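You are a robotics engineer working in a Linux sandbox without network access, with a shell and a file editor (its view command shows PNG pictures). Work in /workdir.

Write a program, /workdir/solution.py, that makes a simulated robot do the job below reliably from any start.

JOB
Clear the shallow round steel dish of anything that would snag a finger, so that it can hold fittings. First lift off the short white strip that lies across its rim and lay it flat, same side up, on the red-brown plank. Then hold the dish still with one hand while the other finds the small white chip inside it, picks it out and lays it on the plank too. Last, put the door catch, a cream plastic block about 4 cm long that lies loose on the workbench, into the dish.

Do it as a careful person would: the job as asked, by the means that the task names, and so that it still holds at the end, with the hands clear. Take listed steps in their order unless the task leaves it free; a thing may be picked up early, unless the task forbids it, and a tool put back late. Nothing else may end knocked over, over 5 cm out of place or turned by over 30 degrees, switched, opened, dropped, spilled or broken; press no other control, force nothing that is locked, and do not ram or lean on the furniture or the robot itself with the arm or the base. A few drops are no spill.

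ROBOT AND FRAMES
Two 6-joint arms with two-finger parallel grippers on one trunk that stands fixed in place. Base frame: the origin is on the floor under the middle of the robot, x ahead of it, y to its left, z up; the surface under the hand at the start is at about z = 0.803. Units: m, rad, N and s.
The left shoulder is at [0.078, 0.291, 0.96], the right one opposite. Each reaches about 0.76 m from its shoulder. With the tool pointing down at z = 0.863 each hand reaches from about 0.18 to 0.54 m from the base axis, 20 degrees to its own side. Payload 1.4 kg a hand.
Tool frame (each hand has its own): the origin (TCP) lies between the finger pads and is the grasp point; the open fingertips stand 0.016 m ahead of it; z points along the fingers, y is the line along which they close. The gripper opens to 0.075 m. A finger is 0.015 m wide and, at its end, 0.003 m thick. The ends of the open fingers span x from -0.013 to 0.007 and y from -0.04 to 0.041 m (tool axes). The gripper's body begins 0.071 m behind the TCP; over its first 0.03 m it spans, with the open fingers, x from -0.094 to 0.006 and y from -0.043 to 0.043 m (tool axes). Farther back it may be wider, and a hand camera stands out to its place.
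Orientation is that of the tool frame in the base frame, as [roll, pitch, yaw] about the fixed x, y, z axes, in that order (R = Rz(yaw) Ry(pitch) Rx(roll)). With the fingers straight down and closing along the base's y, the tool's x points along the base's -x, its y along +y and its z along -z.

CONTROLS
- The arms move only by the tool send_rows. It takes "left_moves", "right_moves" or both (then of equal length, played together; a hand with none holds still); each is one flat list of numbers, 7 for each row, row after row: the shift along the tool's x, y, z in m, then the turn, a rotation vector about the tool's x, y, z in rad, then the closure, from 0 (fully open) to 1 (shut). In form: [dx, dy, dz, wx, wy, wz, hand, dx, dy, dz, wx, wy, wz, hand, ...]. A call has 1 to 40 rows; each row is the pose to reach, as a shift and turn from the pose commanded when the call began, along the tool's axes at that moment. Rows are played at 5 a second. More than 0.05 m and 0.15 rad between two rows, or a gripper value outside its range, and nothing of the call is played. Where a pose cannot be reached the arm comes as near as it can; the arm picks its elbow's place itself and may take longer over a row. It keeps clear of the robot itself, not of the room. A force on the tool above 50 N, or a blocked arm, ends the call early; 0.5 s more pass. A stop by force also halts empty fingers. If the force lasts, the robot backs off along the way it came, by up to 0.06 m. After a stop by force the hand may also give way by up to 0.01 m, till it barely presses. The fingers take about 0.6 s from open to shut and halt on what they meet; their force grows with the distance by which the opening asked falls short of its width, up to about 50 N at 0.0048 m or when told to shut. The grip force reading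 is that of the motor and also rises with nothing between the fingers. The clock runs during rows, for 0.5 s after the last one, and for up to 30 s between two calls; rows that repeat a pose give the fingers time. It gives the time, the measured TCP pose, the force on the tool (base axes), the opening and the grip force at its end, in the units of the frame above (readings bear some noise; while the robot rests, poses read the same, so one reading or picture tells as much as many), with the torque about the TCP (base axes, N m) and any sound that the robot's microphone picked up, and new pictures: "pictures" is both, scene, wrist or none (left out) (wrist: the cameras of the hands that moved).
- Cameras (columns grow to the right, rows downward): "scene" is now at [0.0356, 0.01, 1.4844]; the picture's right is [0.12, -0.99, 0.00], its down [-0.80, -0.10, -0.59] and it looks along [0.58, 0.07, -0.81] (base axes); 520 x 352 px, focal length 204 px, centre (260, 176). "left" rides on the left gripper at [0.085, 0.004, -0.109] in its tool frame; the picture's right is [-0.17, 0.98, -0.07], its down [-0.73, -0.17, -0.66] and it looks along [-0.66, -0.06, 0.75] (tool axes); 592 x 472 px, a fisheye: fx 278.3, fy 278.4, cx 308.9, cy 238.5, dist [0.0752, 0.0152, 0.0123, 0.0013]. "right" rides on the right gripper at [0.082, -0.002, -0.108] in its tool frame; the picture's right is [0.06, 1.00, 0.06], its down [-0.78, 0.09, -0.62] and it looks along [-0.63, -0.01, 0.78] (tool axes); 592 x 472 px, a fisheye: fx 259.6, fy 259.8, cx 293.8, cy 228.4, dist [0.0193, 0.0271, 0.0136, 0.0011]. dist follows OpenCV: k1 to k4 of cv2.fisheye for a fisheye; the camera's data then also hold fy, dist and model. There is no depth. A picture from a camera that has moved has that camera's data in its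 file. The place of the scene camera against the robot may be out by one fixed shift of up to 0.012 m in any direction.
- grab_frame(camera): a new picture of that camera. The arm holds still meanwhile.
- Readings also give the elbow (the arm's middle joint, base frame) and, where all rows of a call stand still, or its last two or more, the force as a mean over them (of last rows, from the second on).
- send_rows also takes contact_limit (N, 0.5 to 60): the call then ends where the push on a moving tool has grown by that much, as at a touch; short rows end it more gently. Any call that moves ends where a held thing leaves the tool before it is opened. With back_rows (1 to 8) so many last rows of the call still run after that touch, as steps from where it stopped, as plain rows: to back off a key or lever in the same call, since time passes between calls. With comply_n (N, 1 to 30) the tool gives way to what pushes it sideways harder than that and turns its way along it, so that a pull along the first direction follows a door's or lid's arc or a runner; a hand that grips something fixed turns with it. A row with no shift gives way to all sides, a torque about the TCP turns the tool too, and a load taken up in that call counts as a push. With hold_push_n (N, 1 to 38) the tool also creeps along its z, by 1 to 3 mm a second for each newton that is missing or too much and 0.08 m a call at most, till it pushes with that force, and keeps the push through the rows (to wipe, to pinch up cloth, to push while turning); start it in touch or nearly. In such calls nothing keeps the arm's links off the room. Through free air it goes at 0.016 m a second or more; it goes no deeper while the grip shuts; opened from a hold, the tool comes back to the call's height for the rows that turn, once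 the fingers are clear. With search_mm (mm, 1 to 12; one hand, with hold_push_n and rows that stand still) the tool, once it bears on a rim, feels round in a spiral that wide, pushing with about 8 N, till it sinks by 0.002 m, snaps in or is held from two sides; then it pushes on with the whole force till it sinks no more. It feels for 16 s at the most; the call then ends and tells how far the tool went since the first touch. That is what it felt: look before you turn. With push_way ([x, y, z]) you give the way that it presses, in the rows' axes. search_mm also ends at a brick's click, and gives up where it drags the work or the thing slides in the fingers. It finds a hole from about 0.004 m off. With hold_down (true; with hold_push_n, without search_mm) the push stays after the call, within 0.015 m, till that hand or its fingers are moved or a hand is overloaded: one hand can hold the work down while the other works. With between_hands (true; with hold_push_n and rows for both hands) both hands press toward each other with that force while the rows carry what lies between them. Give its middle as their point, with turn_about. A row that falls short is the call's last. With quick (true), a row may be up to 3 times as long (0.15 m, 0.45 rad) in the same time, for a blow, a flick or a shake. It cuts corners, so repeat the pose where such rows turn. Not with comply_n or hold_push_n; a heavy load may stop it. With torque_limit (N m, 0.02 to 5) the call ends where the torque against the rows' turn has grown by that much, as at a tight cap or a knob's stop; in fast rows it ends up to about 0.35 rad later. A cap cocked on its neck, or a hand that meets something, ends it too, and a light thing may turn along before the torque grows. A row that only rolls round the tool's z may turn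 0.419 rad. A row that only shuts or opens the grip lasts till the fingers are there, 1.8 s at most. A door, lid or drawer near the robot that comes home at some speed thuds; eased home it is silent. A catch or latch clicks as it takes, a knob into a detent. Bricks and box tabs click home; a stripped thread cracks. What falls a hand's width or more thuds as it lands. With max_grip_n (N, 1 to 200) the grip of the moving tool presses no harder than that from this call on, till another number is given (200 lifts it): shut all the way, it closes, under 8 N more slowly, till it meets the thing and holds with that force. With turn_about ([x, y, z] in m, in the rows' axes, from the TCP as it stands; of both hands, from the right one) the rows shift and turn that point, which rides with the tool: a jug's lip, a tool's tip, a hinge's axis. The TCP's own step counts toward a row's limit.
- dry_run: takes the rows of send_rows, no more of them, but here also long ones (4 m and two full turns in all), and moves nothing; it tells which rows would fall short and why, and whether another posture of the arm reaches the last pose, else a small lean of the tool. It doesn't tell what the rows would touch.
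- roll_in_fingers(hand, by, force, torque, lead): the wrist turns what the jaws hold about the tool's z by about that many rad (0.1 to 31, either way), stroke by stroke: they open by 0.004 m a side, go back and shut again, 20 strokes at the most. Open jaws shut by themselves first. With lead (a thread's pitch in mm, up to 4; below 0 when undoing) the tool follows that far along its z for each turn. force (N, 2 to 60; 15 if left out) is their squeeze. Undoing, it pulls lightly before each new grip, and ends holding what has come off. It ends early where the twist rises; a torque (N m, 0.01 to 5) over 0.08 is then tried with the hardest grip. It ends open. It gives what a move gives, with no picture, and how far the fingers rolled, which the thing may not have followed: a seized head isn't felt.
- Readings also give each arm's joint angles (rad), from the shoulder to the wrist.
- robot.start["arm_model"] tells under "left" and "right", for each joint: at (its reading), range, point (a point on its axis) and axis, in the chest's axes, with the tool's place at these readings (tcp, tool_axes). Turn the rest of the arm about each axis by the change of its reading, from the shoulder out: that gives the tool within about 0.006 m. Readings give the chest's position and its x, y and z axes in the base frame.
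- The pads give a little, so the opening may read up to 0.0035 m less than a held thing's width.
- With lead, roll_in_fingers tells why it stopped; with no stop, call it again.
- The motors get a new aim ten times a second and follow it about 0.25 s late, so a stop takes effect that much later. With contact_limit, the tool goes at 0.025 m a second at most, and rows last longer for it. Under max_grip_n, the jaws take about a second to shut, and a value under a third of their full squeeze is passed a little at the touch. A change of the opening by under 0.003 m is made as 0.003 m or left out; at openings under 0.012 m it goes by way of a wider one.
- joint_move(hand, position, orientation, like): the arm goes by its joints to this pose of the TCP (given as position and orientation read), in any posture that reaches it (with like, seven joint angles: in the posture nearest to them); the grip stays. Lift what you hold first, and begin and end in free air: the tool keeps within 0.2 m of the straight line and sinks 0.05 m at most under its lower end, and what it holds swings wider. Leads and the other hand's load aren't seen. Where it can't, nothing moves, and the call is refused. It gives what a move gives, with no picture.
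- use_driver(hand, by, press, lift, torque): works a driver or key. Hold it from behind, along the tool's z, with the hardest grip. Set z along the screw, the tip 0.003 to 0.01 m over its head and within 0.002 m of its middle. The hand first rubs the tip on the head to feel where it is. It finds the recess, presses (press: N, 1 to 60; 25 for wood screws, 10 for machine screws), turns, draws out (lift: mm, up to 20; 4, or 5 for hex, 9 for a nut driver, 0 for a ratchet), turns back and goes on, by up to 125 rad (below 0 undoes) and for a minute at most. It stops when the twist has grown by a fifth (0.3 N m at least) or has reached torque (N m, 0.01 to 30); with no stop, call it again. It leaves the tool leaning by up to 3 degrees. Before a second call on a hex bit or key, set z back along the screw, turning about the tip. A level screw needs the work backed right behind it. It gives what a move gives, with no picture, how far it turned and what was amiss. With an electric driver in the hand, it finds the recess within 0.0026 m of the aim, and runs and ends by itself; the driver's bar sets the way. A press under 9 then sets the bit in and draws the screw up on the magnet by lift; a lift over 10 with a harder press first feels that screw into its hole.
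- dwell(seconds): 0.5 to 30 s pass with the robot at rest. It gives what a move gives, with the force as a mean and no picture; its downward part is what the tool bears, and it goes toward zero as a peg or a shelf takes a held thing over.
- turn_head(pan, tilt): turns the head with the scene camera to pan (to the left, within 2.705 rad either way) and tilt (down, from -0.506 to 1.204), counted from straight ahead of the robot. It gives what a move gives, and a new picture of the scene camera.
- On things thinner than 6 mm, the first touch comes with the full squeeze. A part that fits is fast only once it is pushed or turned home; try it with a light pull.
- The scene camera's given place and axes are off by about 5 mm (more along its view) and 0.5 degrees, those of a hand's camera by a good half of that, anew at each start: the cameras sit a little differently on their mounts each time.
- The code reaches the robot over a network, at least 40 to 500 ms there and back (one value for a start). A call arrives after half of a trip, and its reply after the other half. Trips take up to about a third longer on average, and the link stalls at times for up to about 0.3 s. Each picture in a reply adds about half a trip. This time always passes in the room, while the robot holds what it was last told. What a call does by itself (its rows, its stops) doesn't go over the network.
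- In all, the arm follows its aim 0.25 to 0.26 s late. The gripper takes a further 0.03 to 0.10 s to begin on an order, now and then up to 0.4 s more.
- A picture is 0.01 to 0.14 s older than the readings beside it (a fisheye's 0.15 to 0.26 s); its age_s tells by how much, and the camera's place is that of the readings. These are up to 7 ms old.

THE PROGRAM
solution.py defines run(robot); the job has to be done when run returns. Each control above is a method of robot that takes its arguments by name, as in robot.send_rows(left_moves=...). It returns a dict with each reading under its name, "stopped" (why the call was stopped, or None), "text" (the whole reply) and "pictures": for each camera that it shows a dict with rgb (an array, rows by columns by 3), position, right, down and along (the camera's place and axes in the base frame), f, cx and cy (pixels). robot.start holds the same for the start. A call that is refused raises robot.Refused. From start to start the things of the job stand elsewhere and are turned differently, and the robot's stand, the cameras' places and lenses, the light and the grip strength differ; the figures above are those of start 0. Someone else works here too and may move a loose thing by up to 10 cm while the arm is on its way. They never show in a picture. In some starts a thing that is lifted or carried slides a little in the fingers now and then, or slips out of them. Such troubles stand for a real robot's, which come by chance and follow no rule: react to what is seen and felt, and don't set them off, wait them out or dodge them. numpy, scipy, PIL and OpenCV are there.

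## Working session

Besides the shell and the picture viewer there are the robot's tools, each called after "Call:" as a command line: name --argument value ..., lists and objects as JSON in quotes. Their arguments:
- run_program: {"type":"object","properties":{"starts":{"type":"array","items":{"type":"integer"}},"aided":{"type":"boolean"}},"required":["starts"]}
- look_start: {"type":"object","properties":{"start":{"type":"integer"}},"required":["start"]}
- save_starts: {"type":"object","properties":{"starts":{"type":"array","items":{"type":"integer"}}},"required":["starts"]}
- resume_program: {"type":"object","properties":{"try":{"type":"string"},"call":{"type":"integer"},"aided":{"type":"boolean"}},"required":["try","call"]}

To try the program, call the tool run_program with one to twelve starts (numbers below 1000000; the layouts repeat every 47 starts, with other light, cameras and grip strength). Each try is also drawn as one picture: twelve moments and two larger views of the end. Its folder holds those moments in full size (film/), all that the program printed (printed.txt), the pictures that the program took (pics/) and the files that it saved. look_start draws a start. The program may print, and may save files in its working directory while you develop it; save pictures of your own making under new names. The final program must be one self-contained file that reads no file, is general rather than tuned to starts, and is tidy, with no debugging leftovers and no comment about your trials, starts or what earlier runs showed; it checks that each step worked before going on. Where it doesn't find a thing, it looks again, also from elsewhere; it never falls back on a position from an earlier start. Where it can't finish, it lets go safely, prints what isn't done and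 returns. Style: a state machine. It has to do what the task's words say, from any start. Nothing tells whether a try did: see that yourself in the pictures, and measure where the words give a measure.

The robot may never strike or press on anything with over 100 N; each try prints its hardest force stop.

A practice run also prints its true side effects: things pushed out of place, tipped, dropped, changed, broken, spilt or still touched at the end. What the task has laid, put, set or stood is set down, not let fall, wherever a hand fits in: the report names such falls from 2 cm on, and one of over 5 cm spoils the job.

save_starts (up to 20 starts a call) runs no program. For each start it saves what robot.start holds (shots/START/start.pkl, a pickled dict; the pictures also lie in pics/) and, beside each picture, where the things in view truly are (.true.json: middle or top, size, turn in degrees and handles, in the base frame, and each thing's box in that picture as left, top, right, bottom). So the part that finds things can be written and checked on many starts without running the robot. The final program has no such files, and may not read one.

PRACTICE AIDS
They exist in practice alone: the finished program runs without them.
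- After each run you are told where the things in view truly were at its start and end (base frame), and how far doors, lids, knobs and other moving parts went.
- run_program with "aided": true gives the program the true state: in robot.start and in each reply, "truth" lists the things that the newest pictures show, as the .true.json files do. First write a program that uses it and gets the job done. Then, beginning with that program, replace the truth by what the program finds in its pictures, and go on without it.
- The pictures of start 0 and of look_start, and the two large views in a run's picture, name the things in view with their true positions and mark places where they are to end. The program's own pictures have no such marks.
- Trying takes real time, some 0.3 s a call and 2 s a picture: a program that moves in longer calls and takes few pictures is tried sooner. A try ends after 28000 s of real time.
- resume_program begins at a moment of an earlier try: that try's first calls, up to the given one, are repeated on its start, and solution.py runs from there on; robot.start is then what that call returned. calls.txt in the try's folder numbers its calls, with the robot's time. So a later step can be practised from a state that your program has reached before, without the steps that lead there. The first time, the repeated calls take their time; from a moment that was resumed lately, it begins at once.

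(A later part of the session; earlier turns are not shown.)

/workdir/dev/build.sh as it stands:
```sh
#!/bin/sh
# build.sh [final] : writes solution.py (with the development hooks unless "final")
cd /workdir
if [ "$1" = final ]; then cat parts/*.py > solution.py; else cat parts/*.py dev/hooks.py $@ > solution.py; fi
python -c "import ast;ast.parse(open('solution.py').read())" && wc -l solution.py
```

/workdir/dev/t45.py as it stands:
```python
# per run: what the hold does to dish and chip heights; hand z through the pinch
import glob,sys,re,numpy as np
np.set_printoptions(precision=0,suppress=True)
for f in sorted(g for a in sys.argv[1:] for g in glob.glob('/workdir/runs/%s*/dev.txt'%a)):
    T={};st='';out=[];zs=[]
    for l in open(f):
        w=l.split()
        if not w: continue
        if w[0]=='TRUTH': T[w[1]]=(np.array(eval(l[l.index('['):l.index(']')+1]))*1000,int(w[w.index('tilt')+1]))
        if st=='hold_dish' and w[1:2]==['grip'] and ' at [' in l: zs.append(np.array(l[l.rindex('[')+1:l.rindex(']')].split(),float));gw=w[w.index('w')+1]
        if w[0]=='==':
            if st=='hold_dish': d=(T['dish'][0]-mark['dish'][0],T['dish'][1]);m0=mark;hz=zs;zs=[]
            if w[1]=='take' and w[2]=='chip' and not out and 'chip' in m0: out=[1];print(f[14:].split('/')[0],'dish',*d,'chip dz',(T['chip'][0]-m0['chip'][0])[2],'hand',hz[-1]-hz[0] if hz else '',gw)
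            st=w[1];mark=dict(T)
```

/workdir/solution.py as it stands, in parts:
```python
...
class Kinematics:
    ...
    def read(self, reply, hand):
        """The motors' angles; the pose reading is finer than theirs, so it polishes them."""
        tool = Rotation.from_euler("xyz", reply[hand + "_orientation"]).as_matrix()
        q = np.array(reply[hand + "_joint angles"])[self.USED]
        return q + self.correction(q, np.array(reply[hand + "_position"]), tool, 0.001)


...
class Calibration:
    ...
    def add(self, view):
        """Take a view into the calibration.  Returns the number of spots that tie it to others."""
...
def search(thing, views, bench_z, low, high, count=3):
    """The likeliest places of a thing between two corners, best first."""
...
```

Call:
run_program --starts '[69,210,257,304,161,208,101,155,30,31,32,33]' --aided true

```text
start 69: the program ran to its end; ended at 415 s after 162 calls; force stops 0; side effects: none; picture: runs/018_start69/film.png
truly, at the start (base frame, m): short trim strip middle [0.636, 0.02, 0.829], turned 84.0 degrees; hardwood plank middle [0.529, -0.194, 0.8], turned -11.0 degrees; steel parts dish middle [0.636, 0.02, 0.809], turned 84.0 degrees; plastic chip middle [0.634, -0.003, 0.796], turned 84.0 degrees; door catch middle [0.5, 0.224, 0.802], turned -17.0 degrees
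truly, at the end (base frame, m): short trim strip middle [0.497, -0.192, 0.811], turned -11.0 degrees; hardwood plank middle [0.53, -0.194, 0.8], turned -12.0 degrees; steel parts dish middle [0.643, 0.021, 0.809], turned 87.0 degrees; plastic chip middle [0.626, -0.221, 0.809], turned 93.0 degrees; door catch middle [0.633, 0.029, 0.806], turned -110.0 degrees; screw tub middle [0.527, -0.587, 0.834], turned 67.0 degrees
Done: the strip and the chip lie on the plank, the door catch in the dish.

start 210: the program ran to its end; ended at 401 s after 158 calls; force stops 0; side effects: none; picture: runs/018_start210/film.png
truly, at the start (base frame, m): short trim strip middle [0.636, 0.02, 0.829], turned 84.0 degrees; hardwood plank middle [0.529, -0.194, 0.8], turned -11.0 degrees; steel parts dish middle [0.636, 0.02, 0.809], turned 84.0 degrees; plastic chip middle [0.634, -0.003, 0.796], turned 84.0 degrees; door catch middle [0.5, 0.224, 0.802], turned -17.0 degrees
truly, at the end (base frame, m): short trim strip middle [0.497, -0.19, 0.811], turned -9.0 degrees; hardwood plank middle [0.529, -0.194, 0.8], turned -11.0 degrees; steel parts dish middle [0.64, 0.024, 0.809], turned 86.0 degrees; plastic chip middle [0.63, -0.219, 0.809], turned 95.0 degrees; door catch middle [0.635, 0.028, 0.806], turned -110.0 degrees; screw tub middle [0.527, -0.587, 0.834], turned 67.0 degrees
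Done: the strip and the chip lie on the plank, the door catch in the dish.

start 257: the program ran to its end; ended at 384 s after 165 calls; force stops 0; side effects: none; picture: runs/018_start257/film.png
truly, at the start (base frame, m): short trim strip middle [0.636, 0.02, 0.829], turned 84.0 degrees; hardwood plank middle [0.529, -0.194, 0.8], turned -11.0 degrees; steel parts dish middle [0.636, 0.02, 0.809], turned 84.0 degrees; plastic chip middle [0.634, -0.003, 0.796], turned 84.0 degrees; door catch middle [0.5, 0.224, 0.802], turned -17.0 degrees
truly, at the end (base frame, m): short trim strip middle [0.487, -0.184, 0.811], turned -6.0 degrees; hardwood plank middle [0.53, -0.194, 0.8], turned -11.0 degrees; steel parts dish middle [0.639, 0.024, 0.809], turned 85.0 degrees; plastic chip middle [0.614, -0.213, 0.809], turned 85.0 degrees; door catch middle [0.634, 0.03, 0.806], turned -110.0 degrees; screw tub middle [0.527, -0.587, 0.834], turned 67.0 degrees
Done: the strip and the chip lie on the plank, the door catch in the dish.

start 304: the program ran to its end; ended at 403 s after 178 calls; force stops 0; side effects: none; picture: runs/018_start304/film.png
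truly, at the start (base frame, m): short trim strip middle [0.636, 0.021, 0.829], turned 84.0 degrees; hardwood plank middle [0.529, -0.194, 0.8], turned -11.0 degrees; steel parts dish middle [0.636, 0.021, 0.809], turned 84.0 degrees; plastic chip middle [0.634, -0.003, 0.796], turned 84.0 degrees; door catch middle [0.5, 0.224, 0.802], turned -17.0 degrees
truly, at the end (base frame, m): short trim strip middle [0.5, -0.19, 0.811], turned -11.0 degrees; hardwood plank middle [0.529, -0.194, 0.8], turned -11.0 degrees; steel parts dish middle [0.637, 0.025, 0.809], turned 87.0 degrees; plastic chip middle [0.631, -0.216, 0.809], turned 96.0 degrees; door catch middle [0.63, 0.028, 0.806], turned -110.0 degrees; screw tub middle [0.527, -0.587, 0.834], turned 67.0 degrees
take: the door catch is no longer where it was
Done: the strip and the chip lie on the plank, the door catch in the dish.

start 161: the program ran to its end; ended at 386 s after 167 calls; force stops 0; side effects: none; picture: runs/018_start161/film.png
truly, at the start (base frame, m): short trim strip middle [0.633, 0.036, 0.843], turned 93.0 degrees; hardwood plank middle [0.554, -0.221, 0.813], turned 147.0 degrees; steel parts dish middle [0.633, 0.036, 0.822], turned 93.0 degrees; door catch middle [0.515, 0.175, 0.815], turned 157.0 degrees; screw tub middle [0.624, -0.6, 0.846], turned 70.0 degrees
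truly, at the end (base frame, m): short trim strip middle [0.511, -0.194, 0.825], turned -33.0 degrees; hardwood plank middle [0.554, -0.221, 0.813], turned 147.0 degrees; steel parts dish middle [0.631, 0.04, 0.822], turned 92.0 degrees; plastic chip middle [0.633, -0.277, 0.823], turned 88.0 degrees; door catch middle [0.626, 0.042, 0.819], turned 70.0 degrees
Done: the strip and the chip lie on the plank, the door catch in the dish.

start 208: the program ran to its end; ended at 439 s after 173 calls; force stops 0; side effects: none; picture: runs/018_start208/film.png
truly, at the start (base frame, m): short trim strip middle [0.633, 0.036, 0.843], turned 93.0 degrees; hardwood plank middle [0.554, -0.221, 0.813], turned 147.0 degrees; steel parts dish middle [0.633, 0.036, 0.822], turned 93.0 degrees; plastic chip middle [0.634, 0.011, 0.809], turned 93.0 degrees; door catch middle [0.515, 0.175, 0.815], turned 157.0 degrees
truly, at the end (base frame, m): short trim strip middle [0.509, -0.192, 0.825], turned -28.0 degrees; hardwood plank middle [0.554, -0.222, 0.813], turned 147.0 degrees; steel parts dish middle [0.633, 0.039, 0.822], turned 90.0 degrees; plastic chip middle [0.634, -0.275, 0.823], turned 87.0 degrees; door catch middle [0.631, 0.042, 0.819], turned 70.0 degrees
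Done: the strip and the chip lie on the plank, the door catch in the dish.

start 101: the program ran to its end; ended at 444 s after 169 calls; force stops 0; side effects: none; picture: runs/018_start101/film.png
truly, at the start (base frame, m): short trim strip middle [0.619, 0.057, 0.833], turned 93.0 degrees; hardwood plank middle [0.533, -0.237, 0.804], turned -142.0 degrees; steel parts dish middle [0.619, 0.057, 0.813], turned 93.0 degrees; plastic chip middle [0.62, 0.034, 0.801], turned 93.0 degrees; door catch middle [0.476, 0.211, 0.807], turned 113.0 degrees
truly, at the end (base frame, m): short trim strip middle [0.522, -0.249, 0.815], turned 39.0 degrees; hardwood plank middle [0.533, -0.237, 0.804], turned -142.0 degrees; steel parts dish middle [0.617, 0.059, 0.813], turned 91.0 degrees; plastic chip middle [0.626, -0.166, 0.814], turned 99.0 degrees; door catch middle [0.607, 0.064, 0.811], turned 70.0 degrees
take: the door catch is no longer where it was
Done: the strip and the chip lie on the plank, the door catch in the dish.

start 155: the program ran to its end; ended at 380 s after 166 calls; force stops 0; side effects: none; picture: runs/018_start155/film.png
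truly, at the start (base frame, m): short trim strip middle [0.627, 0.058, 0.84], turned 95.0 degrees; hardwood plank middle [0.562, -0.204, 0.811], turned 34.0 degrees; steel parts dish middle [0.627, 0.058, 0.82], turned 95.0 degrees; plastic chip middle [0.629, 0.035, 0.807], turned 95.0 degrees; door catch middle [0.496, 0.171, 0.813], turned -65.0 degrees
truly, at the end (base frame, m): short trim strip middle [0.534, -0.225, 0.822], turned 33.0 degrees; hardwood plank middle [0.562, -0.204, 0.811], turned 33.0 degrees; steel parts dish middle [0.623, 0.057, 0.82], turned 92.0 degrees; plastic chip middle [0.655, -0.149, 0.821], turned 109.0 degrees; door catch middle [0.617, 0.059, 0.817], turned -110.0 degrees
Done: the strip and the chip lie on the plank, the door catch in the dish.

start 30: the program ran to its end; ended at 381 s after 171 calls; force stops 0; side effects: none; picture: runs/018_start30/film.png
truly, at the start (base frame, m): short trim strip middle [0.511, -0.036, 0.844], turned 93.0 degrees; hardwood plank middle [0.485, -0.228, 0.814], turned 8.0 degrees; steel parts dish middle [0.511, -0.036, 0.823], turned 93.0 degrees; plastic chip middle [0.512, -0.06, 0.81], turned 93.0 degrees; door catch middle [0.479, 0.197, 0.816], turned -130.0 degrees
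truly, at the end (base frame, m): short trim strip middle [0.509, -0.213, 0.826], turned 8.0 degrees; hardwood plank middle [0.484, -0.228, 0.814], turned 8.0 degrees; steel parts dish middle [0.512, -0.032, 0.823], turned 93.0 degrees; plastic chip middle [0.346, -0.248, 0.825], turned 69.0 degrees; door catch middle [0.498, -0.021, 0.819], turned -130.0 degrees; screw tub middle [0.537, -0.653, 0.847], turned 142.0 degrees
truly, parts that move: blower trigger slides from 0 (shut) to 7 (open) mm: -0 at the start, -0 to -0 on the way, -0 at the end; battery release button slides from 0 (shut) to 4 (open) mm: -0 at the start, -0 to -0 on the way, -0 at the end
Done: the strip and the chip lie on the plank, the door catch in the dish.

start 31: the program ran to its end; ended at 351 s after 159 calls; force stops 0; side effects: none; picture: runs/018_start31/film.png
truly, at the start (base frame, m): short trim strip middle [0.561, 0.036, 0.842], turned 85.0 degrees; hardwood plank middle [0.427, -0.256, 0.812], turned -112.0 degrees; steel parts dish middle [0.561, 0.036, 0.821], turned 85.0 degrees; plastic chip middle [0.559, 0.012, 0.809], turned 85.0 degrees; door catch middle [0.546, 0.235, 0.814], turned 140.0 degrees
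truly, at the end (base frame, m): short trim strip middle [0.426, -0.249, 0.824], turned 67.0 degrees; hardwood plank middle [0.427, -0.256, 0.812], turned -112.0 degrees; steel parts dish middle [0.566, 0.037, 0.821], turned 90.0 degrees; plastic chip middle [0.475, -0.126, 0.822], turned 83.0 degrees; door catch middle [0.553, 0.046, 0.817], turned 70.0 degrees; screw tub middle [0.432, -0.58, 0.846], turned 120.0 degrees; yellow duster middle [0.423, -0.783, 0.804], its own corners [[0.554, -0.923, 0.804], [0.563, -0.663, 0.804], [0.301, -0.65, 0.804], [0.291, -0.91, 0.804]], 100% lying open
take: the door catch is no longer where it was
Done: the strip and the chip lie on the plank, the door catch in the dish.

start 32: the program ran to its end; ended at 432 s after 173 calls; force stops 0; side effects: none; picture: runs/018_start32/film.png
truly, at the start (base frame, m): short trim strip middle [0.439, 0.067, 0.845], turned 93.0 degrees; hardwood plank middle [0.37, -0.222, 0.814], turned 91.0 degrees; steel parts dish middle [0.439, 0.067, 0.823], turned 93.0 degrees; plastic chip middle [0.441, 0.042, 0.81], turned 93.0 degrees; door catch middle [0.382, 0.261, 0.815], turned -130.0 degrees; screw tub middle [0.498, -0.573, 0.847], turned 46.0 degrees; hand brush middle [0.663, -0.67, 0.843], turned 103.0 degrees
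truly, at the end (base frame, m): short trim strip middle [0.369, -0.21, 0.826], turned 92.0 degrees; hardwood plank middle [0.369, -0.221, 0.814], turned 91.0 degrees; steel parts dish middle [0.437, 0.068, 0.823], turned 92.0 degrees; plastic chip middle [0.368, -0.081, 0.825], turned 91.0 degrees; door catch middle [0.438, 0.066, 0.819], turned -130.0 degrees; screw tub middle [0.498, -0.573, 0.847], turned 46.0 degrees; yellow duster middle [0.426, -0.763, 0.805], its own corners [[0.577, -0.882, 0.805], [0.547, -0.623, 0.805], [0.285, -0.65, 0.805], [0.315, -0.908, 0.805]], 100% lying open
Done: the strip and the chip lie on the plank, the door catch in the dish.

start 33: the program ran to its end; ended at 358 s after 153 calls; force stops 0; side effects: none; picture: runs/018_start33/film.png
truly, at the start (base frame, m): short trim strip middle [0.509, 0.064, 0.836], turned 91.0 degrees; hardwood plank middle [0.482, -0.205, 0.806], turned -179.0 degrees; steel parts dish middle [0.509, 0.064, 0.815], turned 91.0 degrees; plastic chip middle [0.509, 0.041, 0.803], turned 91.0 degrees; door catch middle [0.378, 0.209, 0.807], turned 53.0 degrees
truly, at the end (base frame, m): short trim strip middle [0.48, -0.209, 0.818], turned 1.0 degrees; hardwood plank middle [0.482, -0.205, 0.806], turned -179.0 degrees; steel parts dish middle [0.508, 0.064, 0.815], turned 90.0 degrees; plastic chip middle [0.356, -0.212, 0.817], turned 30.0 degrees; door catch middle [0.51, 0.063, 0.811], turned 60.0 degrees; screw tub middle [0.515, -0.561, 0.84], turned 145.0 degrees; yellow duster middle [0.455, -0.765, 0.798], its own corners [[0.599, -0.89, 0.798], [0.582, -0.631, 0.798], [0.319, -0.644, 0.798], [0.336, -0.904, 0.798]], 100% lying open
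Done: the strip and the chip lie on the plank, the door catch in the dish.
```

```bash
cd /workdir; timeout 200 python dev/t46.py takechip 018; timeout 200 python dev/sum.py 018; timeout 100 python dev/t45.py 018
```

```text
018 101 15.6/1.5/0/-10 13.2/1.1/0/-8 7.0/1.1/0/6 5.6/-0.0/-2/-1 5.1/0.4/-2/0 5.5/0.7/-3/2 4.2/1.1/-1/3 1.6/0.0/-5/2 0.7/0.7/-4/3 1.8/1.6/0/6 | -0.1/4.4/24/4
018 155 13.9/0.4/0/4 13.1/3.3/-5/8 4.3/1.9/0/-9 15.0/4.0/-5/3 8.0/1.8/-2/0 2.5/1.0/3/-6 2.3/2.3/7/-4 2.0/2.6/9/-2 | 1.8/2.0/9/-2
018 161 12.6/0.8/0/5 3.6/-1.0/-4/-9 3.7/-0.7/-7/-6 0.7/-1.3/-6/-7 0.5/-0.4/-2/-6 0.5/0.5/0/-4 | 5.3/1.0/1/0
018 208 12.5/-0.5/-1/-9 12.7/-1.0/-14/-4 13.0/2.8/-8/-1 9.5/1.8/-2/-3 1.9/-0.8/4/5 1.6/-0.6/1/6 0.8/-0.5/0/8 | -0.4/-0.3/1/6
018 210 12.6/-1.0/-1/10 5.7/-1.6/-2/10 4.4/-0.8/0/11 3.1/0.3/6/12 2.8/0.8/7/13 2.5/1.4/6/15 | 2.5/1.2/6/15
018 210 2.5/1.2/6/15 2.4/2.7/10/17 | 2.4/3.1/11/17
018 257 12.1/-1.0/2/4 7.5/0.2/0/8 3.5/0.2/0/9 3.1/0.0/-5/10 2.9/0.3/-6/12 | 2.1/3.8/18/11
018 257 2.1/3.8/18/11 1.9/3.9/15/13 2.1/4.5/15/15 | 2.3/5.3/18/15
018 30 13.4/0.2/-4/3 10.9/-0.5/-4/-1 4.0/0.6/0/-5 3.9/0.6/-2/-3 3.9/0.8/-4/-1 3.9/1.2/-4/0 1.5/1.7/-2/0 1.1/1.6/-3/1 0.3/1.9/-5/2 | 0.2/1.7/-7/2
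018 304 12.4/-0.2/0/-8 18.0/3.3/0/1 7.7/-0.8/0/-10 10.3/-0.1/-11/-3 9.7/2.2/2/-2 5.0/-1.0/1/-1 2.6/-0.5/9/-2 2.2/0.4/15/0 2.3/0.3/11/1 | 4.8/-0.5/1/4
018 31 13.2/-0.5/-1/10 7.9/-1.3/-2/9 0.9/-2.4/-10/8 0.8/-2.4/-14/10 1.0/-1.3/-9/12 | 0.5/-0.6/-6/12
018 32 12.7/0.7/-5/8 7.1/-0.0/-4/6 0.7/-0.8/1/4 0.6/-0.8/-2/6 0.5/-0.7/-6/8 | 0.7/-0.3/-5/8
018 33 11.6/-0.7/-2/-7 5.6/-0.7/-2/5 5.3/0.1/-4/7 0.4/0.1/2/4 0.6/0.2/-1/6 0.2/-0.2/-4/7 | 0.5/1.0/1/8
018 69 13.7/-0.8/-4/-11 6.7/-0.5/0/5 5.4/-0.4/0/6 4.8/0.9/8/7 4.9/1.7/8/9 4.9/1.7/4/11 | 4.2/3.2/17/10
018 69 4.2/3.2/17/10 4.0/4.0/20/12 4.0/3.9/16/14 | 4.1/4.2/14/14
018_start30 take-strip[1 1 0] t0 w19.3 fall4 hold[0 4 0] t1 take-chip[0 0 -1] t0 w17.9 fall0 take-catch[0 0 0] t0 w18.0 fall1 LOW strip:0.11/0.24/1.00 catch:0.35/0.22/1.00 catch:0.35/0.23/1.00
018_start31 take-strip[-1 0 0] t0 w19.8 fall11 hold[5 1 1] t1 take-chip[0 0 -1] t1 w18.2 fall0 take-catch[-61 -9  0] t0 w take-catch[0 -1 0] t0 w18.6 fall1 LOW catch:0.00/0.01/1.00
018_start32 take-strip[-1 0 0] t0 w20.5 fall9 hold[-2 1 0] t0 take-chip[0 0 0] t0 w18.0 fall0 take-catch[0 -1 0] t0 w20.0 fall2 LOW catch:0.20/0.41/1.00
018_start33 take-strip[-1 0 0] t0 w19.4 fall7 hold[0 0 0] t0 take-chip[1 1 0] t0 w16.2 fall0 take-catch[0 -1 1] t0 w20.5 fall1 LOW
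018_start69 take-strip[3 0 0] t0 w19.5 fall10 hold[5 -1 2] t3 take-chip[2 2 -1] t2 w16.2 fall4 take-catch[0 0 0] t0 w19.4 fall0 LOW dish:0.26/0.70/0.81
018_start101 take-strip[8 3 0] t0 w19.1 fall8 hold[-2 2 1] t1 take-chip[2 2 0] t1 w17.2 fall0 take-catch[38 -79  0] t0 w take-catch[1 -2 0] t0 w19.5 fall0 LOW catch:0.01/0.01/1.00
018_start155 take-strip[4 4 4] t7 w19.2 fall12 hold[-2 0 0] t1 take-chip[0 -2 -1] t1 w15.9 fall0 take-catch[-1 1 0] t0 w18.7 fall3 LOW strip:0.26/0.34/1.00 dish:0.28/0.82/0.81
018_start161 take-strip[3 -1 1] t1 w20.6 fall12 hold[-3 4 0] t0 take-chip[0 1 5] t1 w18.4 fall3 take-catch[-1 1 0] t0 w20.1 fall0 LOW plank:0.00/0.00/0.00 plank:0.00/0.00/0.00
018_start208 take-strip[3 2 1] t0 w21.5 fall3 hold[-1 2 0] t0 take-chip[1 0 0] t0 w18.3 fall0 take-catch[-1 0 0] t0 w19.9 fall1 LOW plank:0.00/0.00/0.00 plank:0.00/0.00/0.00
018_start210 take-strip[4 1 0] t0 w19.7 fall4 hold[0 3 1] t2 take-chip[2 0 -1] t2 w16.4 fall3 take-catch[-1 0 0] t0 w19.3 fall1 LOW dish:0.33/0.84/0.81
018_start257 take-strip[5 1 0] t0 w20.9 fall7 hold[0 3 0] t1 take-chip[3 2 0] t0 w16.5 fall2 take-catch[-1 0 0] t0 w19.4 fall0 LOW catch:0.36/0.50/1.00
018_start304 take-strip[6 1 0] t0 w19.2 fall8 hold[1 3 0] t1 take-chip[2 -2 2] t1 w16.3 fall4 take-catch[-34 -40  0] t0 w take-catch[1 0 0] t0 w19.4 fall0 LOW catch:0.01/0.01/1.00 catch:0.35/0.32/1.00
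018_start101 dish [-2.  2.  1.] 1 chip dz 0.0 hand [ 0. -0.  0.] 2.6
018_start155 dish [-2.  0.  0.] 1 chip dz 1.0 hand [-0. -0. -1.] 3.1
018_start161 dish [-3.  4.  0.] 0 chip dz 0.0 hand [ 1. -1. -4.] 3.1
018_start208 dish [-1.  2.  0.] 0 chip dz 0.0 hand [ 1. -1. -3.] 2.7
018_start210 dish [0. 3. 1.] 2 chip dz 2.0 hand [ 0. -0.  0.] 3.4
018_start257 dish [0. 3. 0.] 1 chip dz 1.0 hand [0. 0. 0.] 3.5
018_start30 dish [0. 4. 0.] 1 chip dz 1.0 hand [-1.  0. -2.] 3.4
018_start304 dish [1. 3. 0.] 1 chip dz 1.0 hand [-0. -0. -0.] 3.1
018_start31 dish [5. 1. 1.] 1 chip dz 1.0 hand [ 0. -1.  0.] 1.9
018_start32 dish [-2.  1.  0.] 0 chip dz 0.0 hand [ 0. -0.  0.] 2.2
018_start33 dish [0. 0. 0.] 0 chip dz 0.0 hand [ 1. -0.  4.] 2.7
018_start69 dish [ 5. -1.  2.] 3 chip dz 3.0 hand [ 3. -1. -2.] 2.9
```

```bash
cd /workdir && cat parts/20_calibration.py; cat dev/hooks.py
```

```text
# ------------------------------------------------------------- calibration

# The outline of a finger's end as its own camera sees it: x, y beyond the opening, z.
FINGER_OUTLINE = np.array([(-27, 0.8, -10), (-21, 0.8, 0), (-15, 0.8, 10), (-5, 0.8, 17), (4, 1.3, 17),
                           (6, 4.1, 15), (6, 5.0, 10), (6, 6.6, 0), (6, 8.6, -10)]) / 1000


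def find_fingertip(views, side):
    """A point of one finger (tool frame) and the ray on which the hand's camera shows it."""
    view = views[-1]
    outline = (FINGER_OUTLINE + [0, view.opening / 2, 0]) * [1, side, 1]
    position, tool = view.tool_pose
    corners = view.project(outline @ tool.T + position)
    length = np.append(0, np.cumsum(np.linalg.norm(np.diff(corners, axis=0), axis=1)))
    along = np.linspace(0, length[-1], 50)
    line = np.stack([np.interp(along, length, corners[:, k]) for k in (0, 1)], -1)
    outward = unit(np.gradient(line, axis=0))[:, ::-1] * [1, -1]
    outward *= np.sign(np.sum(outward * (line - line.mean(0))))
    reds = [blur(v.rgb[..., 0].astype(np.float32), 0.7) for v in views]
    shift = np.zeros(2)
    for reach, step in ((30, 1.0), (1.5, 0.15)):
        offsets = np.arange(-reach, reach + step / 2, step)
        shifts = shift + np.array(list(itertools.product(offsets, offsets)))
        at, score = line + shifts[:, None], 0
        for red in reds:
            outside, inside = sample(red, at + 1.2 * outward), sample(red, at - 1.2 * outward)
            if step >= 1:
                score = score + np.clip(np.log((outside + 15) / (inside + 15)), -0.25, 0.25).mean(1)
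            else:
                score = score + np.sqrt(np.maximum(outside - inside, 0)).mean(1)
        shift = shifts[np.argmax(score)]
    anchor = outline[2:7].mean(0)
    return anchor, view.bearing(view.project(tool @ anchor + position) + shift)


class Texture:
    """The fine pattern of the bare bench top, as one view shows it."""

    GRID = Grid((0.18, -0.6), (0.82, 0.55), 0.0015)
    HALF_PATCH = 12

    def __init__(self, view, z):
        self.z, self.position, self.axes = z, view.position, view.axes
        logs, valid = self.GRID.draw(view, z)
        height = max(view.position[2] - z, 0.001)
        squared = np.sum((self.GRID.xy - view.position[:2]) ** 2, -1) + height ** 2
        valid &= squared / height / view.focal[0] < 0.007
        if valid.any():
            valid &= has_usual_tint(logs, valid, 2.5)
        grey = logs[..., :2].mean(-1)
        self.pattern = blur(grey, 1.2) - blur(grey, 6)
        size = 2 * self.HALF_PATCH + 9
        self.valid = cv2.erode(valid.astype(np.uint8), np.ones((size, size), np.uint8), borderValue=0)
        spots = cv2.goodFeaturesToTrack(np.clip(self.pattern, -0.1, 0.1), 160, 0.003, 14,
                                        mask=self.valid, blockSize=9)
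        self.spots = np.zeros((0, 2), int) if spots is None else spots[:, 0, ::-1].astype(int)

    def fits(self, view, z):
        moved = np.linalg.norm(view.position - self.position) + abs(z - self.z)
        return moved + 0.25 * np.linalg.norm(view.axes - self.axes) < 0.003

    def shared_spots(self, other):
        return self.spots[other.valid[tuple(self.spots.T)] > 0]

    def rays(self, cells):
        return unit(at_height(self.GRID.place(cells), self.z) - self.position) @ self.axes

    def match(self, other, reach):
        """Rays, in each camera's axes, to the spots that both textures show; or None."""
        half, wide = self.HALF_PATCH, self.HALF_PATCH + reach
        padded, pairs = np.pad(other.pattern, wide), []
        for row, col in self.shared_spots(other)[:70]:
            fit = cv2.matchTemplate(padded[row:row + 2 * wide + 1, col:col + 2 * wide + 1],
                                    self.pattern[row - half:row + half + 1, col - half:col + half + 1],
                                    cv2.TM_CCOEFF_NORMED)
            i, j = np.unravel_index(fit.argmax(), fit.shape)
            if fit[i, j] < 0.7 or min(i, j) == 0 or max(i, j) == 2 * reach:
                continue
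            top = fit[i - 1:i + 2, j - 1:j + 2]
            slope = np.array([top[2, 1] - top[0, 1], top[1, 2] - top[1, 0]]) / 2
            skew = (top[0, 0] + top[2, 2] - top[0, 2] - top[2, 0]) / 4
            bow = np.array([[top[0, 1] + top[2, 1] - 2 * top[1, 1], skew],
                            [skew, top[1, 0] + top[1, 2] - 2 * top[1, 1]]])
            if np.linalg.eigvalsh(bow)[1] < -0.02:
                offset = np.array([i, j]) - reach - np.linalg.solve(bow, slope)
                pairs.append((row, col, row + offset[0], col + offset[1]))
        if len(pairs) < 7:
            return None
        pairs = np.array(pairs)
        agree = cv2.findHomography(pairs[:, :2].copy(), pairs[:, 2:].copy(), cv2.RANSAC, 1.2)[1]
        pairs = pairs[agree.ravel() > 0]
        return (self.rays(pairs[:, :2]), other.rays(pairs[:, 2:])) if len(pairs) >= 7 else None


ArmErrors = namedtuple("ArmErrors", "offsets give base camera")


class Calibration:
    """Least squares for the bench's height and the errors of the arms and of the cameras' mounts."""

    SCENE = slice(1, 7)
    FIRST = {"left": 7, "right": 31}
    SHARED = 55
    # Six values each for an arm's joint offsets, its give under the loads, its base and its camera.
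    ARM_MEAN = np.r_[np.array([0, 0.1, 0, 0, 0, 0, -0.14, -0.04, 0.06, 0.42, 0.55, 0.12]) * DEG,
                     0, 0, 0, 0, -0.9 * DEG, 0, np.zeros(6)]
    ARM_SPREAD = np.r_[np.array([0.5, 0.4, 0.35, 2, 2, 2.2, 0.02, 0.02, 0.02, 0.12, 0.3, 0.05]) * DEG,
                       0.005, 0.0015, 0.001, 0.25 * DEG, 0.5 * DEG, 0.1 * DEG, [0.003] * 3, [0.3 * DEG] * 3]
    LOADED_JOINTS = [0, 1, 1, 3, 4, 4]
    PLAY = np.array([0.06, 0.04, 0.015, 0.07, 0.06, 0.06]) * DEG

    def __init__(self, start):
        self.nominal = {hand: Kinematics(start, hand) for hand in HANDS}
        self.mean = np.r_[0.8, np.zeros(6), self.ARM_MEAN, self.ARM_MEAN]
        self.spread = np.r_[0.008, [0.008] * 3, [0.4 * DEG] * 3, self.ARM_SPREAD, self.ARM_SPREAD]
        self.values = self.mean.copy()
        self.mounts = {}
        for hand in HANDS:
            view = View(hand, start["pictures"][hand])
            tool = Rotation.from_euler("xyz", start[hand + "_orientation"]).as_matrix()
            self.mounts[hand] = (tool.T @ (view.position - start[hand + "_position"]), tool.T @ view.axes)
        self.views, self.textures, self.matches, self.fingertips = [], {}, {}, {}

    @property
    def bench_z(self):
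        return self.values[0]

    def of_arm(self, hand):
        return ArmErrors(*self.values[self.FIRST[hand]:self.FIRST[hand] + 24].reshape(4, 6))

    def joint_error(self, hand, loads):
        """What has to be added to the motors' angles to get the true ones."""
        errors = self.of_arm(hand)
        return errors.offsets + np.bincount(self.LOADED_JOINTS, errors.give * loads, 6)

    def model(self, hand):
        base = self.of_arm(hand).base
        return self.nominal[hand].moved(base[:3], base[3:])

    def mount(self, hand):
        """The hand camera's position and axes in the tool frame."""
        (position, axes), error = self.mounts[hand], self.of_arm(hand).camera
        return position + error[:3], turn(error[3:]) @ axes

    def place(self, view, play=0.0):
        """Set the view's pose.  Returns how it shifts and turns with the shared values and its own."""
        shared = np.zeros((6, self.SHARED))
        if view.name == "scene":
            view.position = view.given_position + self.values[self.SCENE][:3]
            view.axes = turn(self.values[self.SCENE][3:]) @ view.given_axes
            shared[:, self.SCENE] = np.eye(6)
            return shared, np.zeros((6, 6))
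        joints = view.joints + self.joint_error(view.name, view.loads) + play
        tcp, tool, points, axes = self.model(view.name).chain(joints)
        offset, mounted = self.mount(view.name)
        view.position, view.axes = tcp + tool @ offset, tool @ mounted
        view.tool_pose, view.play = (tcp, tool), play
        by_joint = np.vstack([np.cross(axes, view.position - points).T, axes.T])
        by_base = np.eye(6)
        by_base[:3, 3:] = np.cross(np.eye(3), view.position - points[0]).T
        first = self.FIRST[view.name]
        shared[:, first:first + 24] = np.hstack(
            [by_joint, by_joint[:, self.LOADED_JOINTS] * view.loads, by_base, np.kron(np.eye(2), tool)])
        return shared, by_joint

    def texture(self, index):
        view = self.views[index]
        if index not in self.textures or not self.textures[index].fits(view, self.bench_z):
            self.textures[index] = Texture(view, self.bench_z)
        return self.textures[index]

    def add(self, view):
        """Take a view into the calibration.  Returns the number of spots that tie it to others."""
        self.views.append(view)
        self.values, self.mean = np.r_[self.values, np.zeros(6)], np.r_[self.mean, np.zeros(6)]
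        self.spread = np.r_[self.spread, self.PLAY]
        index = len(self.views) - 1
        if self.ties(view.name) < 300:
            self.tie(index, 22)
        return self.tie(index, 6)

    def ties(self, name):
        return sum(len(rays[0]) for pair, rays in self.matches.items() if self.views[pair[0]].name == name)

    def tie(self, index, reach):
        own = self.texture(index)
        others = sorted((k for k in self.textures if k != index and (k, index) not in self.matches),
                        key=lambda k: (self.views[k].name != "scene", -len(own.shared_spots(self.textures[k]))))
        self.matches = {pair: rays for pair, rays in self.matches.items() if pair[0] != index}
        count = 0
        for other in others[:5]:
            rays = own.match(self.texture(other), reach)
            if rays is not None:
                self.matches[index, other] = rays
                count += len(rays[0])
        self.solve((30, 10, 4, 2, 2) if reach > 10 else (6, 2, 2))
        return count

    def see_fingers(self, hand):
        views = [v for v in self.views if v.name == hand and v.opening > FULL_OPENING - 0.001][-6:]
        for _ in range(2):
            self.fingertips[hand] = [find_fingertip(views, side) for side in (-1, 1)]
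            self.solve((20, 4, 2))

    def spot_misfit(self, origin, ray, other_origin, other_ray, z, weight):
        """How far two rays to one spot land apart, as an angle, so that no scale is favoured."""
        def landing(start, way):
            return start[:, :2] + way[:, :2] * (z - start[:, 2:]) / way[:, 2:]
        gap = landing(origin, ray) - landing(other_origin, other_ray)
        return np.einsum("nij,nj->ni", weight, gap) / (origin[:, 2:] + other_origin[:, 2:] - 2 * z)

    def spot_equations(self):
        """The spots' misfits, and their slopes by each view's shift and turn and by the bench's height."""
        z, origins, rays, indices = self.bench_z, [], [], []
        scatter = np.eye(2) * 0.0002 ** 2
        for end in (0, 1):
            index = np.concatenate([np.full(len(r[0]), pair[end]) for pair, r in self.matches.items()])
            ray = np.vstack([r[end] @ self.views[pair[end]].axes.T for pair, r in self.matches.items()])
            origin = np.array([view.position for view in self.views])[index]
            across, slant = 0.001 * (origin[:, 2] - z) / ray[:, 2], ray[:, :2] / ray[:, 2:]
            scatter = scatter + across[:, None, None] ** 2 * (np.eye(2) + slant[:, None] * slant[:, :, None])
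            indices.append(index), rays.append(ray), origins.append(origin)
        heights = origins[0][:, 2] + origins[1][:, 2] - 2 * z
        weight = np.linalg.inv(np.linalg.cholesky(scatter)) * heights[:, None, None]
        state = [origins[0], rays[0], origins[1], rays[1], z]
        misfit, tiny = self.spot_misfit(*state, weight), 1e-6
        changes = [(4, tiny, np.full(len(misfit), 6 * len(self.views)))]
        for end, (k, axis) in itertools.product((0, 1), enumerate(np.eye(3) * tiny)):
            changes.append((2 * end, axis, 6 * indices[end] + k))
            changes.append((2 * end + 1, np.cross(axis, rays[end]), 6 * indices[end] + 3 + k))
        slopes = [(self.spot_misfit(*state[:k], state[k] + change, *state[k + 1:], weight) - misfit).ravel()
                  for k, change, _ in changes]
        columns = np.concatenate([np.repeat(column, 2) for _, _, column in changes])
        rows = np.tile(np.arange(misfit.size), len(changes))
        return misfit.ravel(), sparse.csr_matrix((np.concatenate(slopes) / tiny, (rows, columns)),
                                                 (misfit.size, 6 * len(self.views) + 1))

    def place_all(self):
        """Set every view's pose.  Returns the slopes of the poses and the bench's height by the values."""
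        slopes = np.zeros((6 * len(self.views) + 1, len(self.values)))
        slopes[-1, 0] = 1
        for k, view in enumerate(self.views):
            rows, own = slice(6 * k, 6 * k + 6), slice(self.SHARED + 6 * k, self.SHARED + 6 * k + 6)
            slopes[rows, :self.SHARED], slopes[rows, own] = self.place(view, self.values[own])
        return slopes

    def solve(self, tolerances):
        for tolerance in tolerances:
            chain = self.place_all()
            normal, pull = np.diag(self.spread ** -2), (self.values - self.mean) / self.spread ** 2
            if self.matches:
                misfit, slopes = self.spot_equations()
                weighted = sparse.diags(0.3 / (1 + (misfit / tolerance) ** 2)) @ slopes
                normal += chain.T @ ((slopes.T @ weighted) @ chain)
                pull += chain.T @ (weighted.T @ misfit)
            for hand, tips in self.fingertips.items():
                position, axes = self.mount(hand)
                part = slice(self.FIRST[hand] + 18, self.FIRST[hand] + 24)
                for point, seen in tips:
                    way, seen = unit(point - position), axes @ seen
                    by_shift = (np.eye(3) - np.outer(way, way)) / np.linalg.norm(point - position)
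                    slopes = np.hstack([by_shift, np.cross(np.eye(3), seen).T]) / 0.002
                    normal[part, part] += slopes.T @ slopes
                    pull[part] += slopes.T @ (seen - way) / 0.002
            self.values = self.values - np.linalg.solve(normal, pull)
        self.place_all()




# ======== development hooks (never part of the final file)
import pickle, time, traceback
np.set_printoptions(precision=1, suppress=True, linewidth=200)
DEV = dict(log=[], views=[], calls=[], truth={}, n=0, events=[], rig=None)
def say(*a): DEV['log'].append(' '.join(str(x) for x in a))
def tdesc(t): return '%s xy %s yaw %.1f size %s foot %.1f slope %.2f' % (t.name, t.xy * 1000, t.yaw / DEG, t.size * 1000, t.foot * 1000, t.slope)
def terr(t):
    T = DEV['truth'].get(t.name.split()[-1])
    return '' if T is None else ' ERR %s yaw %.1f' % ((t.xy - T['centre'][:2]) * 1000, wrap(t.yaw / DEG - T['yaw'], 90))
class Rec:
    def __init__(s, robot): s.r, s.start, s.Refused = robot, robot.start, robot.Refused; s.note(robot.start)
    def note(s, r):
        T = r.get('truth') or []
        for t in (T['things'] if isinstance(T, dict) else T):
            k = t['name'].split()[-1]
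            if t['name'] not in ('short trim strip', 'hardwood plank', 'steel parts dish', 'plastic chip', 'door catch'): continue
            old = DEV['truth'].get(k)
            if old is None or any(old[f] != t[f] for f in ('centre', 'yaw', 'tilt')): say('      TRUTH', k, t['centre'], t['yaw'], 'tilt', t['tilt'], t['foot_top_z'], t['size'] if old is None else '')
            DEV['truth'][k] = t
    def __getattr__(s, n):
        f = getattr(s.r, n)
        def g(**k):
            DEV['n'] += 1
            r = f(**k); s.note(r)
            DEV['calls'].append((n, k, {a: b for a, b in r.items() if a != 'pictures'}))
            nt = [l for l in r['text'].split('\n') if l and not l.startswith(('left_', 'right_', 'chest', 'head', 'time')) and 'joints allow' not in l]
            if nt and n != 'grab_frame': say('   #%d NOTE' % DEV['n'], r.get('stopped'), nt)
            return r
        return g
def wrap_method(cls, name, after):
    f = getattr(cls, name)
    def g(self, *a, **k):
        out = f(self, *a, **k); after(self, out, *a, **k); return out
    g.__name__ = name
    setattr(cls, name, g)
def _moved(tag):
    def after(arm, out, position, tool, *a, **k):
        p, R = arm.pose(); r = arm.rig.reply
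        say('   #%d %s %s to %s h %.1f ang %s err %s %s F %s w %.1f t %.0f' % (DEV['n'], tag, arm.hand[0], position[:2] * 1000, (position[2] - tip_drop(tool) - arm.rig.bench_z) * 1000, tool_angles(tool) / DEG, (p - position) * 1000, turn_vector(R @ tool.T) / DEG, r[arm.hand + '_ft_force'], arm.opening * 1000, r['time_s']))
    return after
wrap_method(Arm, 'move', _moved('move')); wrap_method(Arm, 'settle', _moved('settle')); wrap_method(Arm, 'touch_down', _moved('touch'))
wrap_method(Arm, 'grip', lambda arm, out, *a, **k: say('   #%d grip' % DEV['n'], arm.hand[0], np.round(a, 4).tolist(), 'w %.1f' % (arm.opening * 1000), 'gf', arm.rig.reply[arm.hand + '_grasp_force'], 'F', arm.rig.reply[arm.hand + '_ft_force'], 'at', arm.pose()[0] * 1000))
_send = Arm.send
def send(arm, commands, **k):
    before = (arm.joints, arm.command)
    try: _send(arm, commands, **k)
    finally: DEV['events'].append(('send', DEV['n'], arm.hand, *before, np.array(commands), arm.joints, arm.nominal.gravity_torque(arm.joints)))
Arm.send = send
def _pic(rig, v, name, *a, **k):
    c = rig.calibration; DEV['rig'] = rig; v.number = DEV['n']; v.truth = dict(DEV['truth']); DEV['views'].append(v)
    ties = sum(len(r[0]) for p, r in c.matches.items() if c.views[p[0]] is v)
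    say('   #%d pic' % DEV['n'], name, 'ties', ties, 'bench %.1f' % (c.bench_z * 1000), '' if name == 'scene' else 'play %s' % np.round(np.ones(6) * v.play / DEG, 2).tolist())
wrap_method(Rig, 'picture', _pic)
_candidates = candidates
def candidates(thing, views, *a, **k):
    out = _candidates(thing, views, *a, **k)
    say('      cand', [v.number for v in views], thing.name, ' | '.join('%.2f %s %.0f f%.0f' % (m, np.round(t.xy * 1000), t.yaw / DEG, t.foot * 1000) for m, t in out))
    return out
def _found(f, t, arm, kind, *a, **k):
    say('   FOUND', tdesc(t), terr(t)); DEV['events'].append(('found', DEV['n'], dict(vars(t), inside=None)))
wrap_method(Finder, 'find', _found)
def _still(f, out, kind, view):
    t = f.things[kind.name]; s = fit(t, [view], f.rig.bench_z)
    say('      still', kind.name, out, 'before %.2f %.2f after %.2f %.2f' % (*agreement(t, [view], f.rig.bench_z), *agreement(s, [view], f.rig.bench_z)), 'shift', (s.xy - t.xy) * 1000)
wrap_method(Finder, 'still_there', _still)
def _state(name):
    f = getattr(Job, name)
    def g(self):
        say('== %s %s call %d cpu %.0f' % (name, self.step and self.step.kind.name, DEV['n'], time.process_time()))
        try: return f(self)
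        except Exception as e: say('!! TROUBLE', name, repr(e)); raise
    g.__name__ = name
    setattr(Job, name, g)
for _n in 'calibrate survey hold_dish free_dish locate take carry set_down review recover give_up'.split():
    if hasattr(Job, _n): _state(_n)
_run = run
def run(robot):
    try: _run(Rec(robot))
    except Exception: say(traceback.format_exc()); print(traceback.format_exc()[-600:])
    finally:
        open('dev.txt', 'w').write('\n'.join(DEV['log']) + '\n')
        keep = lambda v: {k: (np.packbits(x) if k == 'free' else x) for k, x in vars(v).items() if k not in ('rgb', 'logs')}
        c = DEV['rig'] and DEV['rig'].calibration
        pickle.dump(dict(views=[keep(v) for v in DEV['views']], calls=DEV['calls'], events=DEV['events'], values=c and c.values), open('dev.pkl', 'wb'))
```

View /workdir/runs/018_start30/film.png

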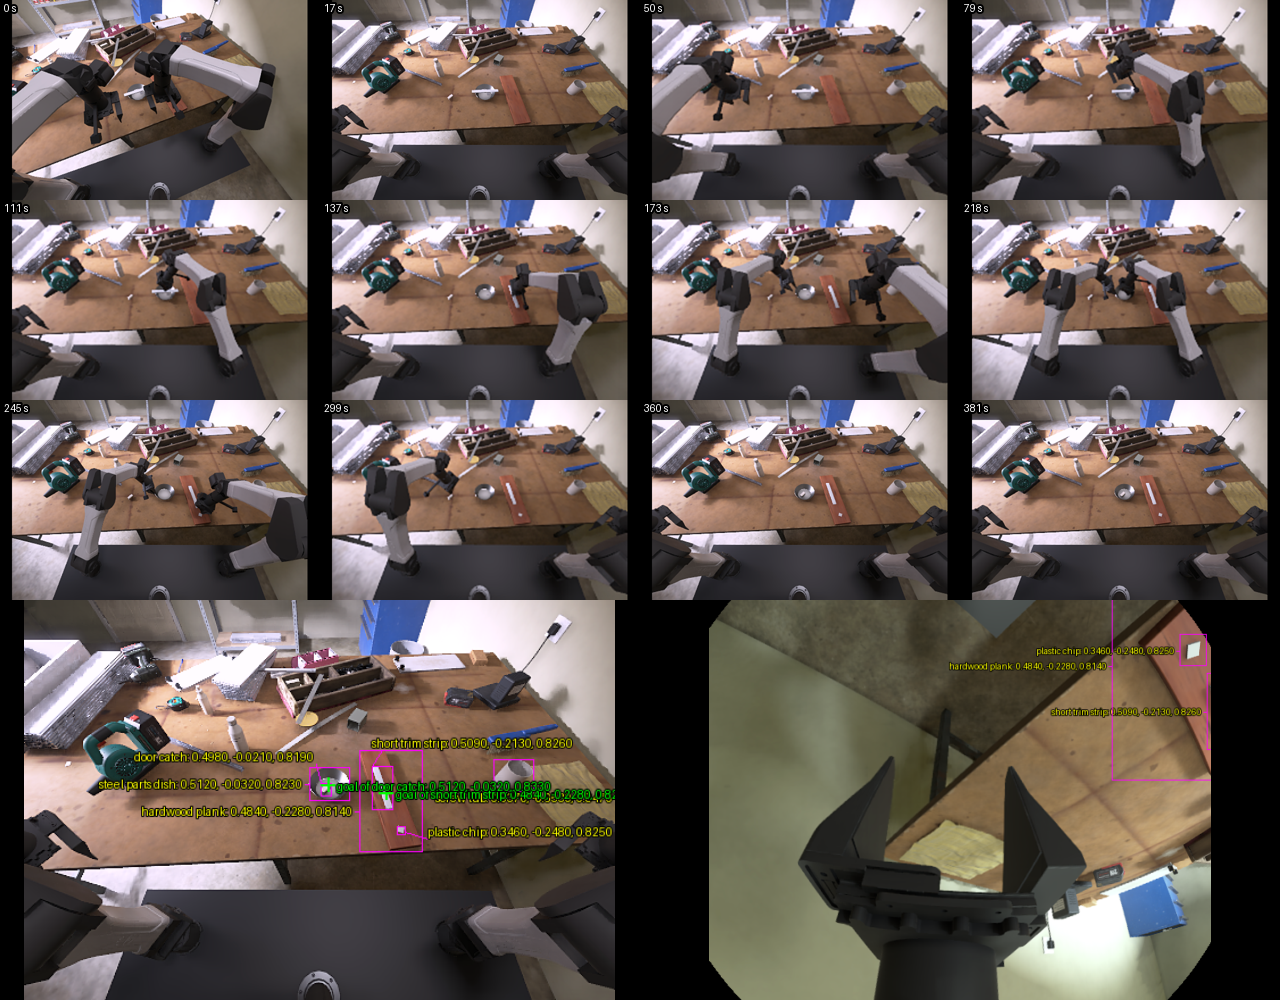

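```bash
cd /workdir && dev/build.sh final && (python -m pyflakes solution.py 2>&1 | head; python -m pycodestyle --max-line-length=120 solution.py 2>&1 | head -5)
python - <<'EOF'
import ast,re,collections
s=open('/workdir/solution.py').read();t=ast.parse(s)
words=collections.Counter(re.findall(r'[A-Za-z_]\w*',s))
names=set()
for n in ast.walk(t):
    if isinstance(n,(ast.FunctionDef,ast.ClassDef)): names.add(n.name)
    if isinstance(n,ast.Name) and isinstance(n.ctx,ast.Store): names.add(n.id)
    if isinstance(n,ast.Attribute) and isinstance(n.ctx,ast.Store): names.add(n.attr)
    if isinstance(n,ast.alias): names.add(n.asname or n.name)
loads=collections.Counter()
for n in ast.walk(t):
    if isinstance(n,ast.Name) and isinstance(n.ctx,ast.Load): loads[n.id]+=1
    if isinstance(n,ast.Attribute) and isinstance(n.ctx,ast.Load): loads[n.attr]+=1
print('never loaded:',sorted(n for n in names if not loads[n]))
for f in ast.walk(t):
    if isinstance(f,ast.FunctionDef):
        st={n.id for n in ast.walk(f) if isinstance(n,ast.Name) and isinstance(n.ctx,ast.Store)}|{a.arg for a in f.args.args}
        ld={n.id for n in ast.walk(f) if isinstance(n,ast.Name) and isinstance(n.ctx,ast.Load)}
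        u=st-ld-{'_','self'}
        if u: print(f.name,f.lineno,u)
print('long lines',[(i+1,len(l)) for i,l in enumerate(s.split('\n')) if len(l)>118])
print([l for l in s.split('\n') if re.search(r'print\(|open\(|truth|pickle',l)])
print([l.strip() for l in s.split('\n') if '#' in l])
EOF
grep -n "\.add(view)\|\.tie(" solution.py; grep -c "" solution.py; grep -Pzo "\n\n\n\n" solution.py | wc -c
```

```text
1738 solution.py
python3.13: No module named pyflakes
python3.13: No module named pycodestyle
never loaded: ['_', '__init__']
outline 687 {'camera'}
spots_in_dish 1329 {'thing'}
long lines [(1492, 120)]
['                print(f"{state.__name__}: {trouble}")', '        print("Done: the strip and the chip lie on the plank, the door catch in the dish.")', '                print(f"give_up: {trouble}")', '        print("Not done:", "; ".join(step.wording for step in self.to_do) or "the last look at the work")']
['# ---------------------------------------------------------------- geometry', '# Sections of a finger in the tool frame: z, back x, front x, thickness.', "# Boxes in the tool frame: the fingers' ends and roots, the body, the wrist, the camera on its bar.", '# ------------------------------------------------------------- calibration', "# The outline of a finger's end as its own camera sees it: x, y beyond the opening, z.", "# Six values each for an arm's joint offsets, its give under the loads, its base and its camera.", '# ------------------------------------------------------------------ things', '# ------------------------------------------------------------------ motion', '# How far each joint trails its command (rad), and how much that grows with its load (rad / N m).', '# ---------------------------------------------------------------- planning', '# How much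 of the safety margins a pose may use up where no other will do.', '# How far fingertips that are tilted by 45 degrees slide ahead as they bear down.', '# ----------------------------------------------------------------- finding', '# Calibration poses of the left hand, mirrored for the right: x, y, height, then yaw, tilt, lean in degrees.', '# --------------------------------------------------------------------- job', '# The states', '# What the states are made of']
506:            self.tie(index, 22)
507:        return self.tie(index, 6)
1185:            self.calibration.add(view)
1738
0
```

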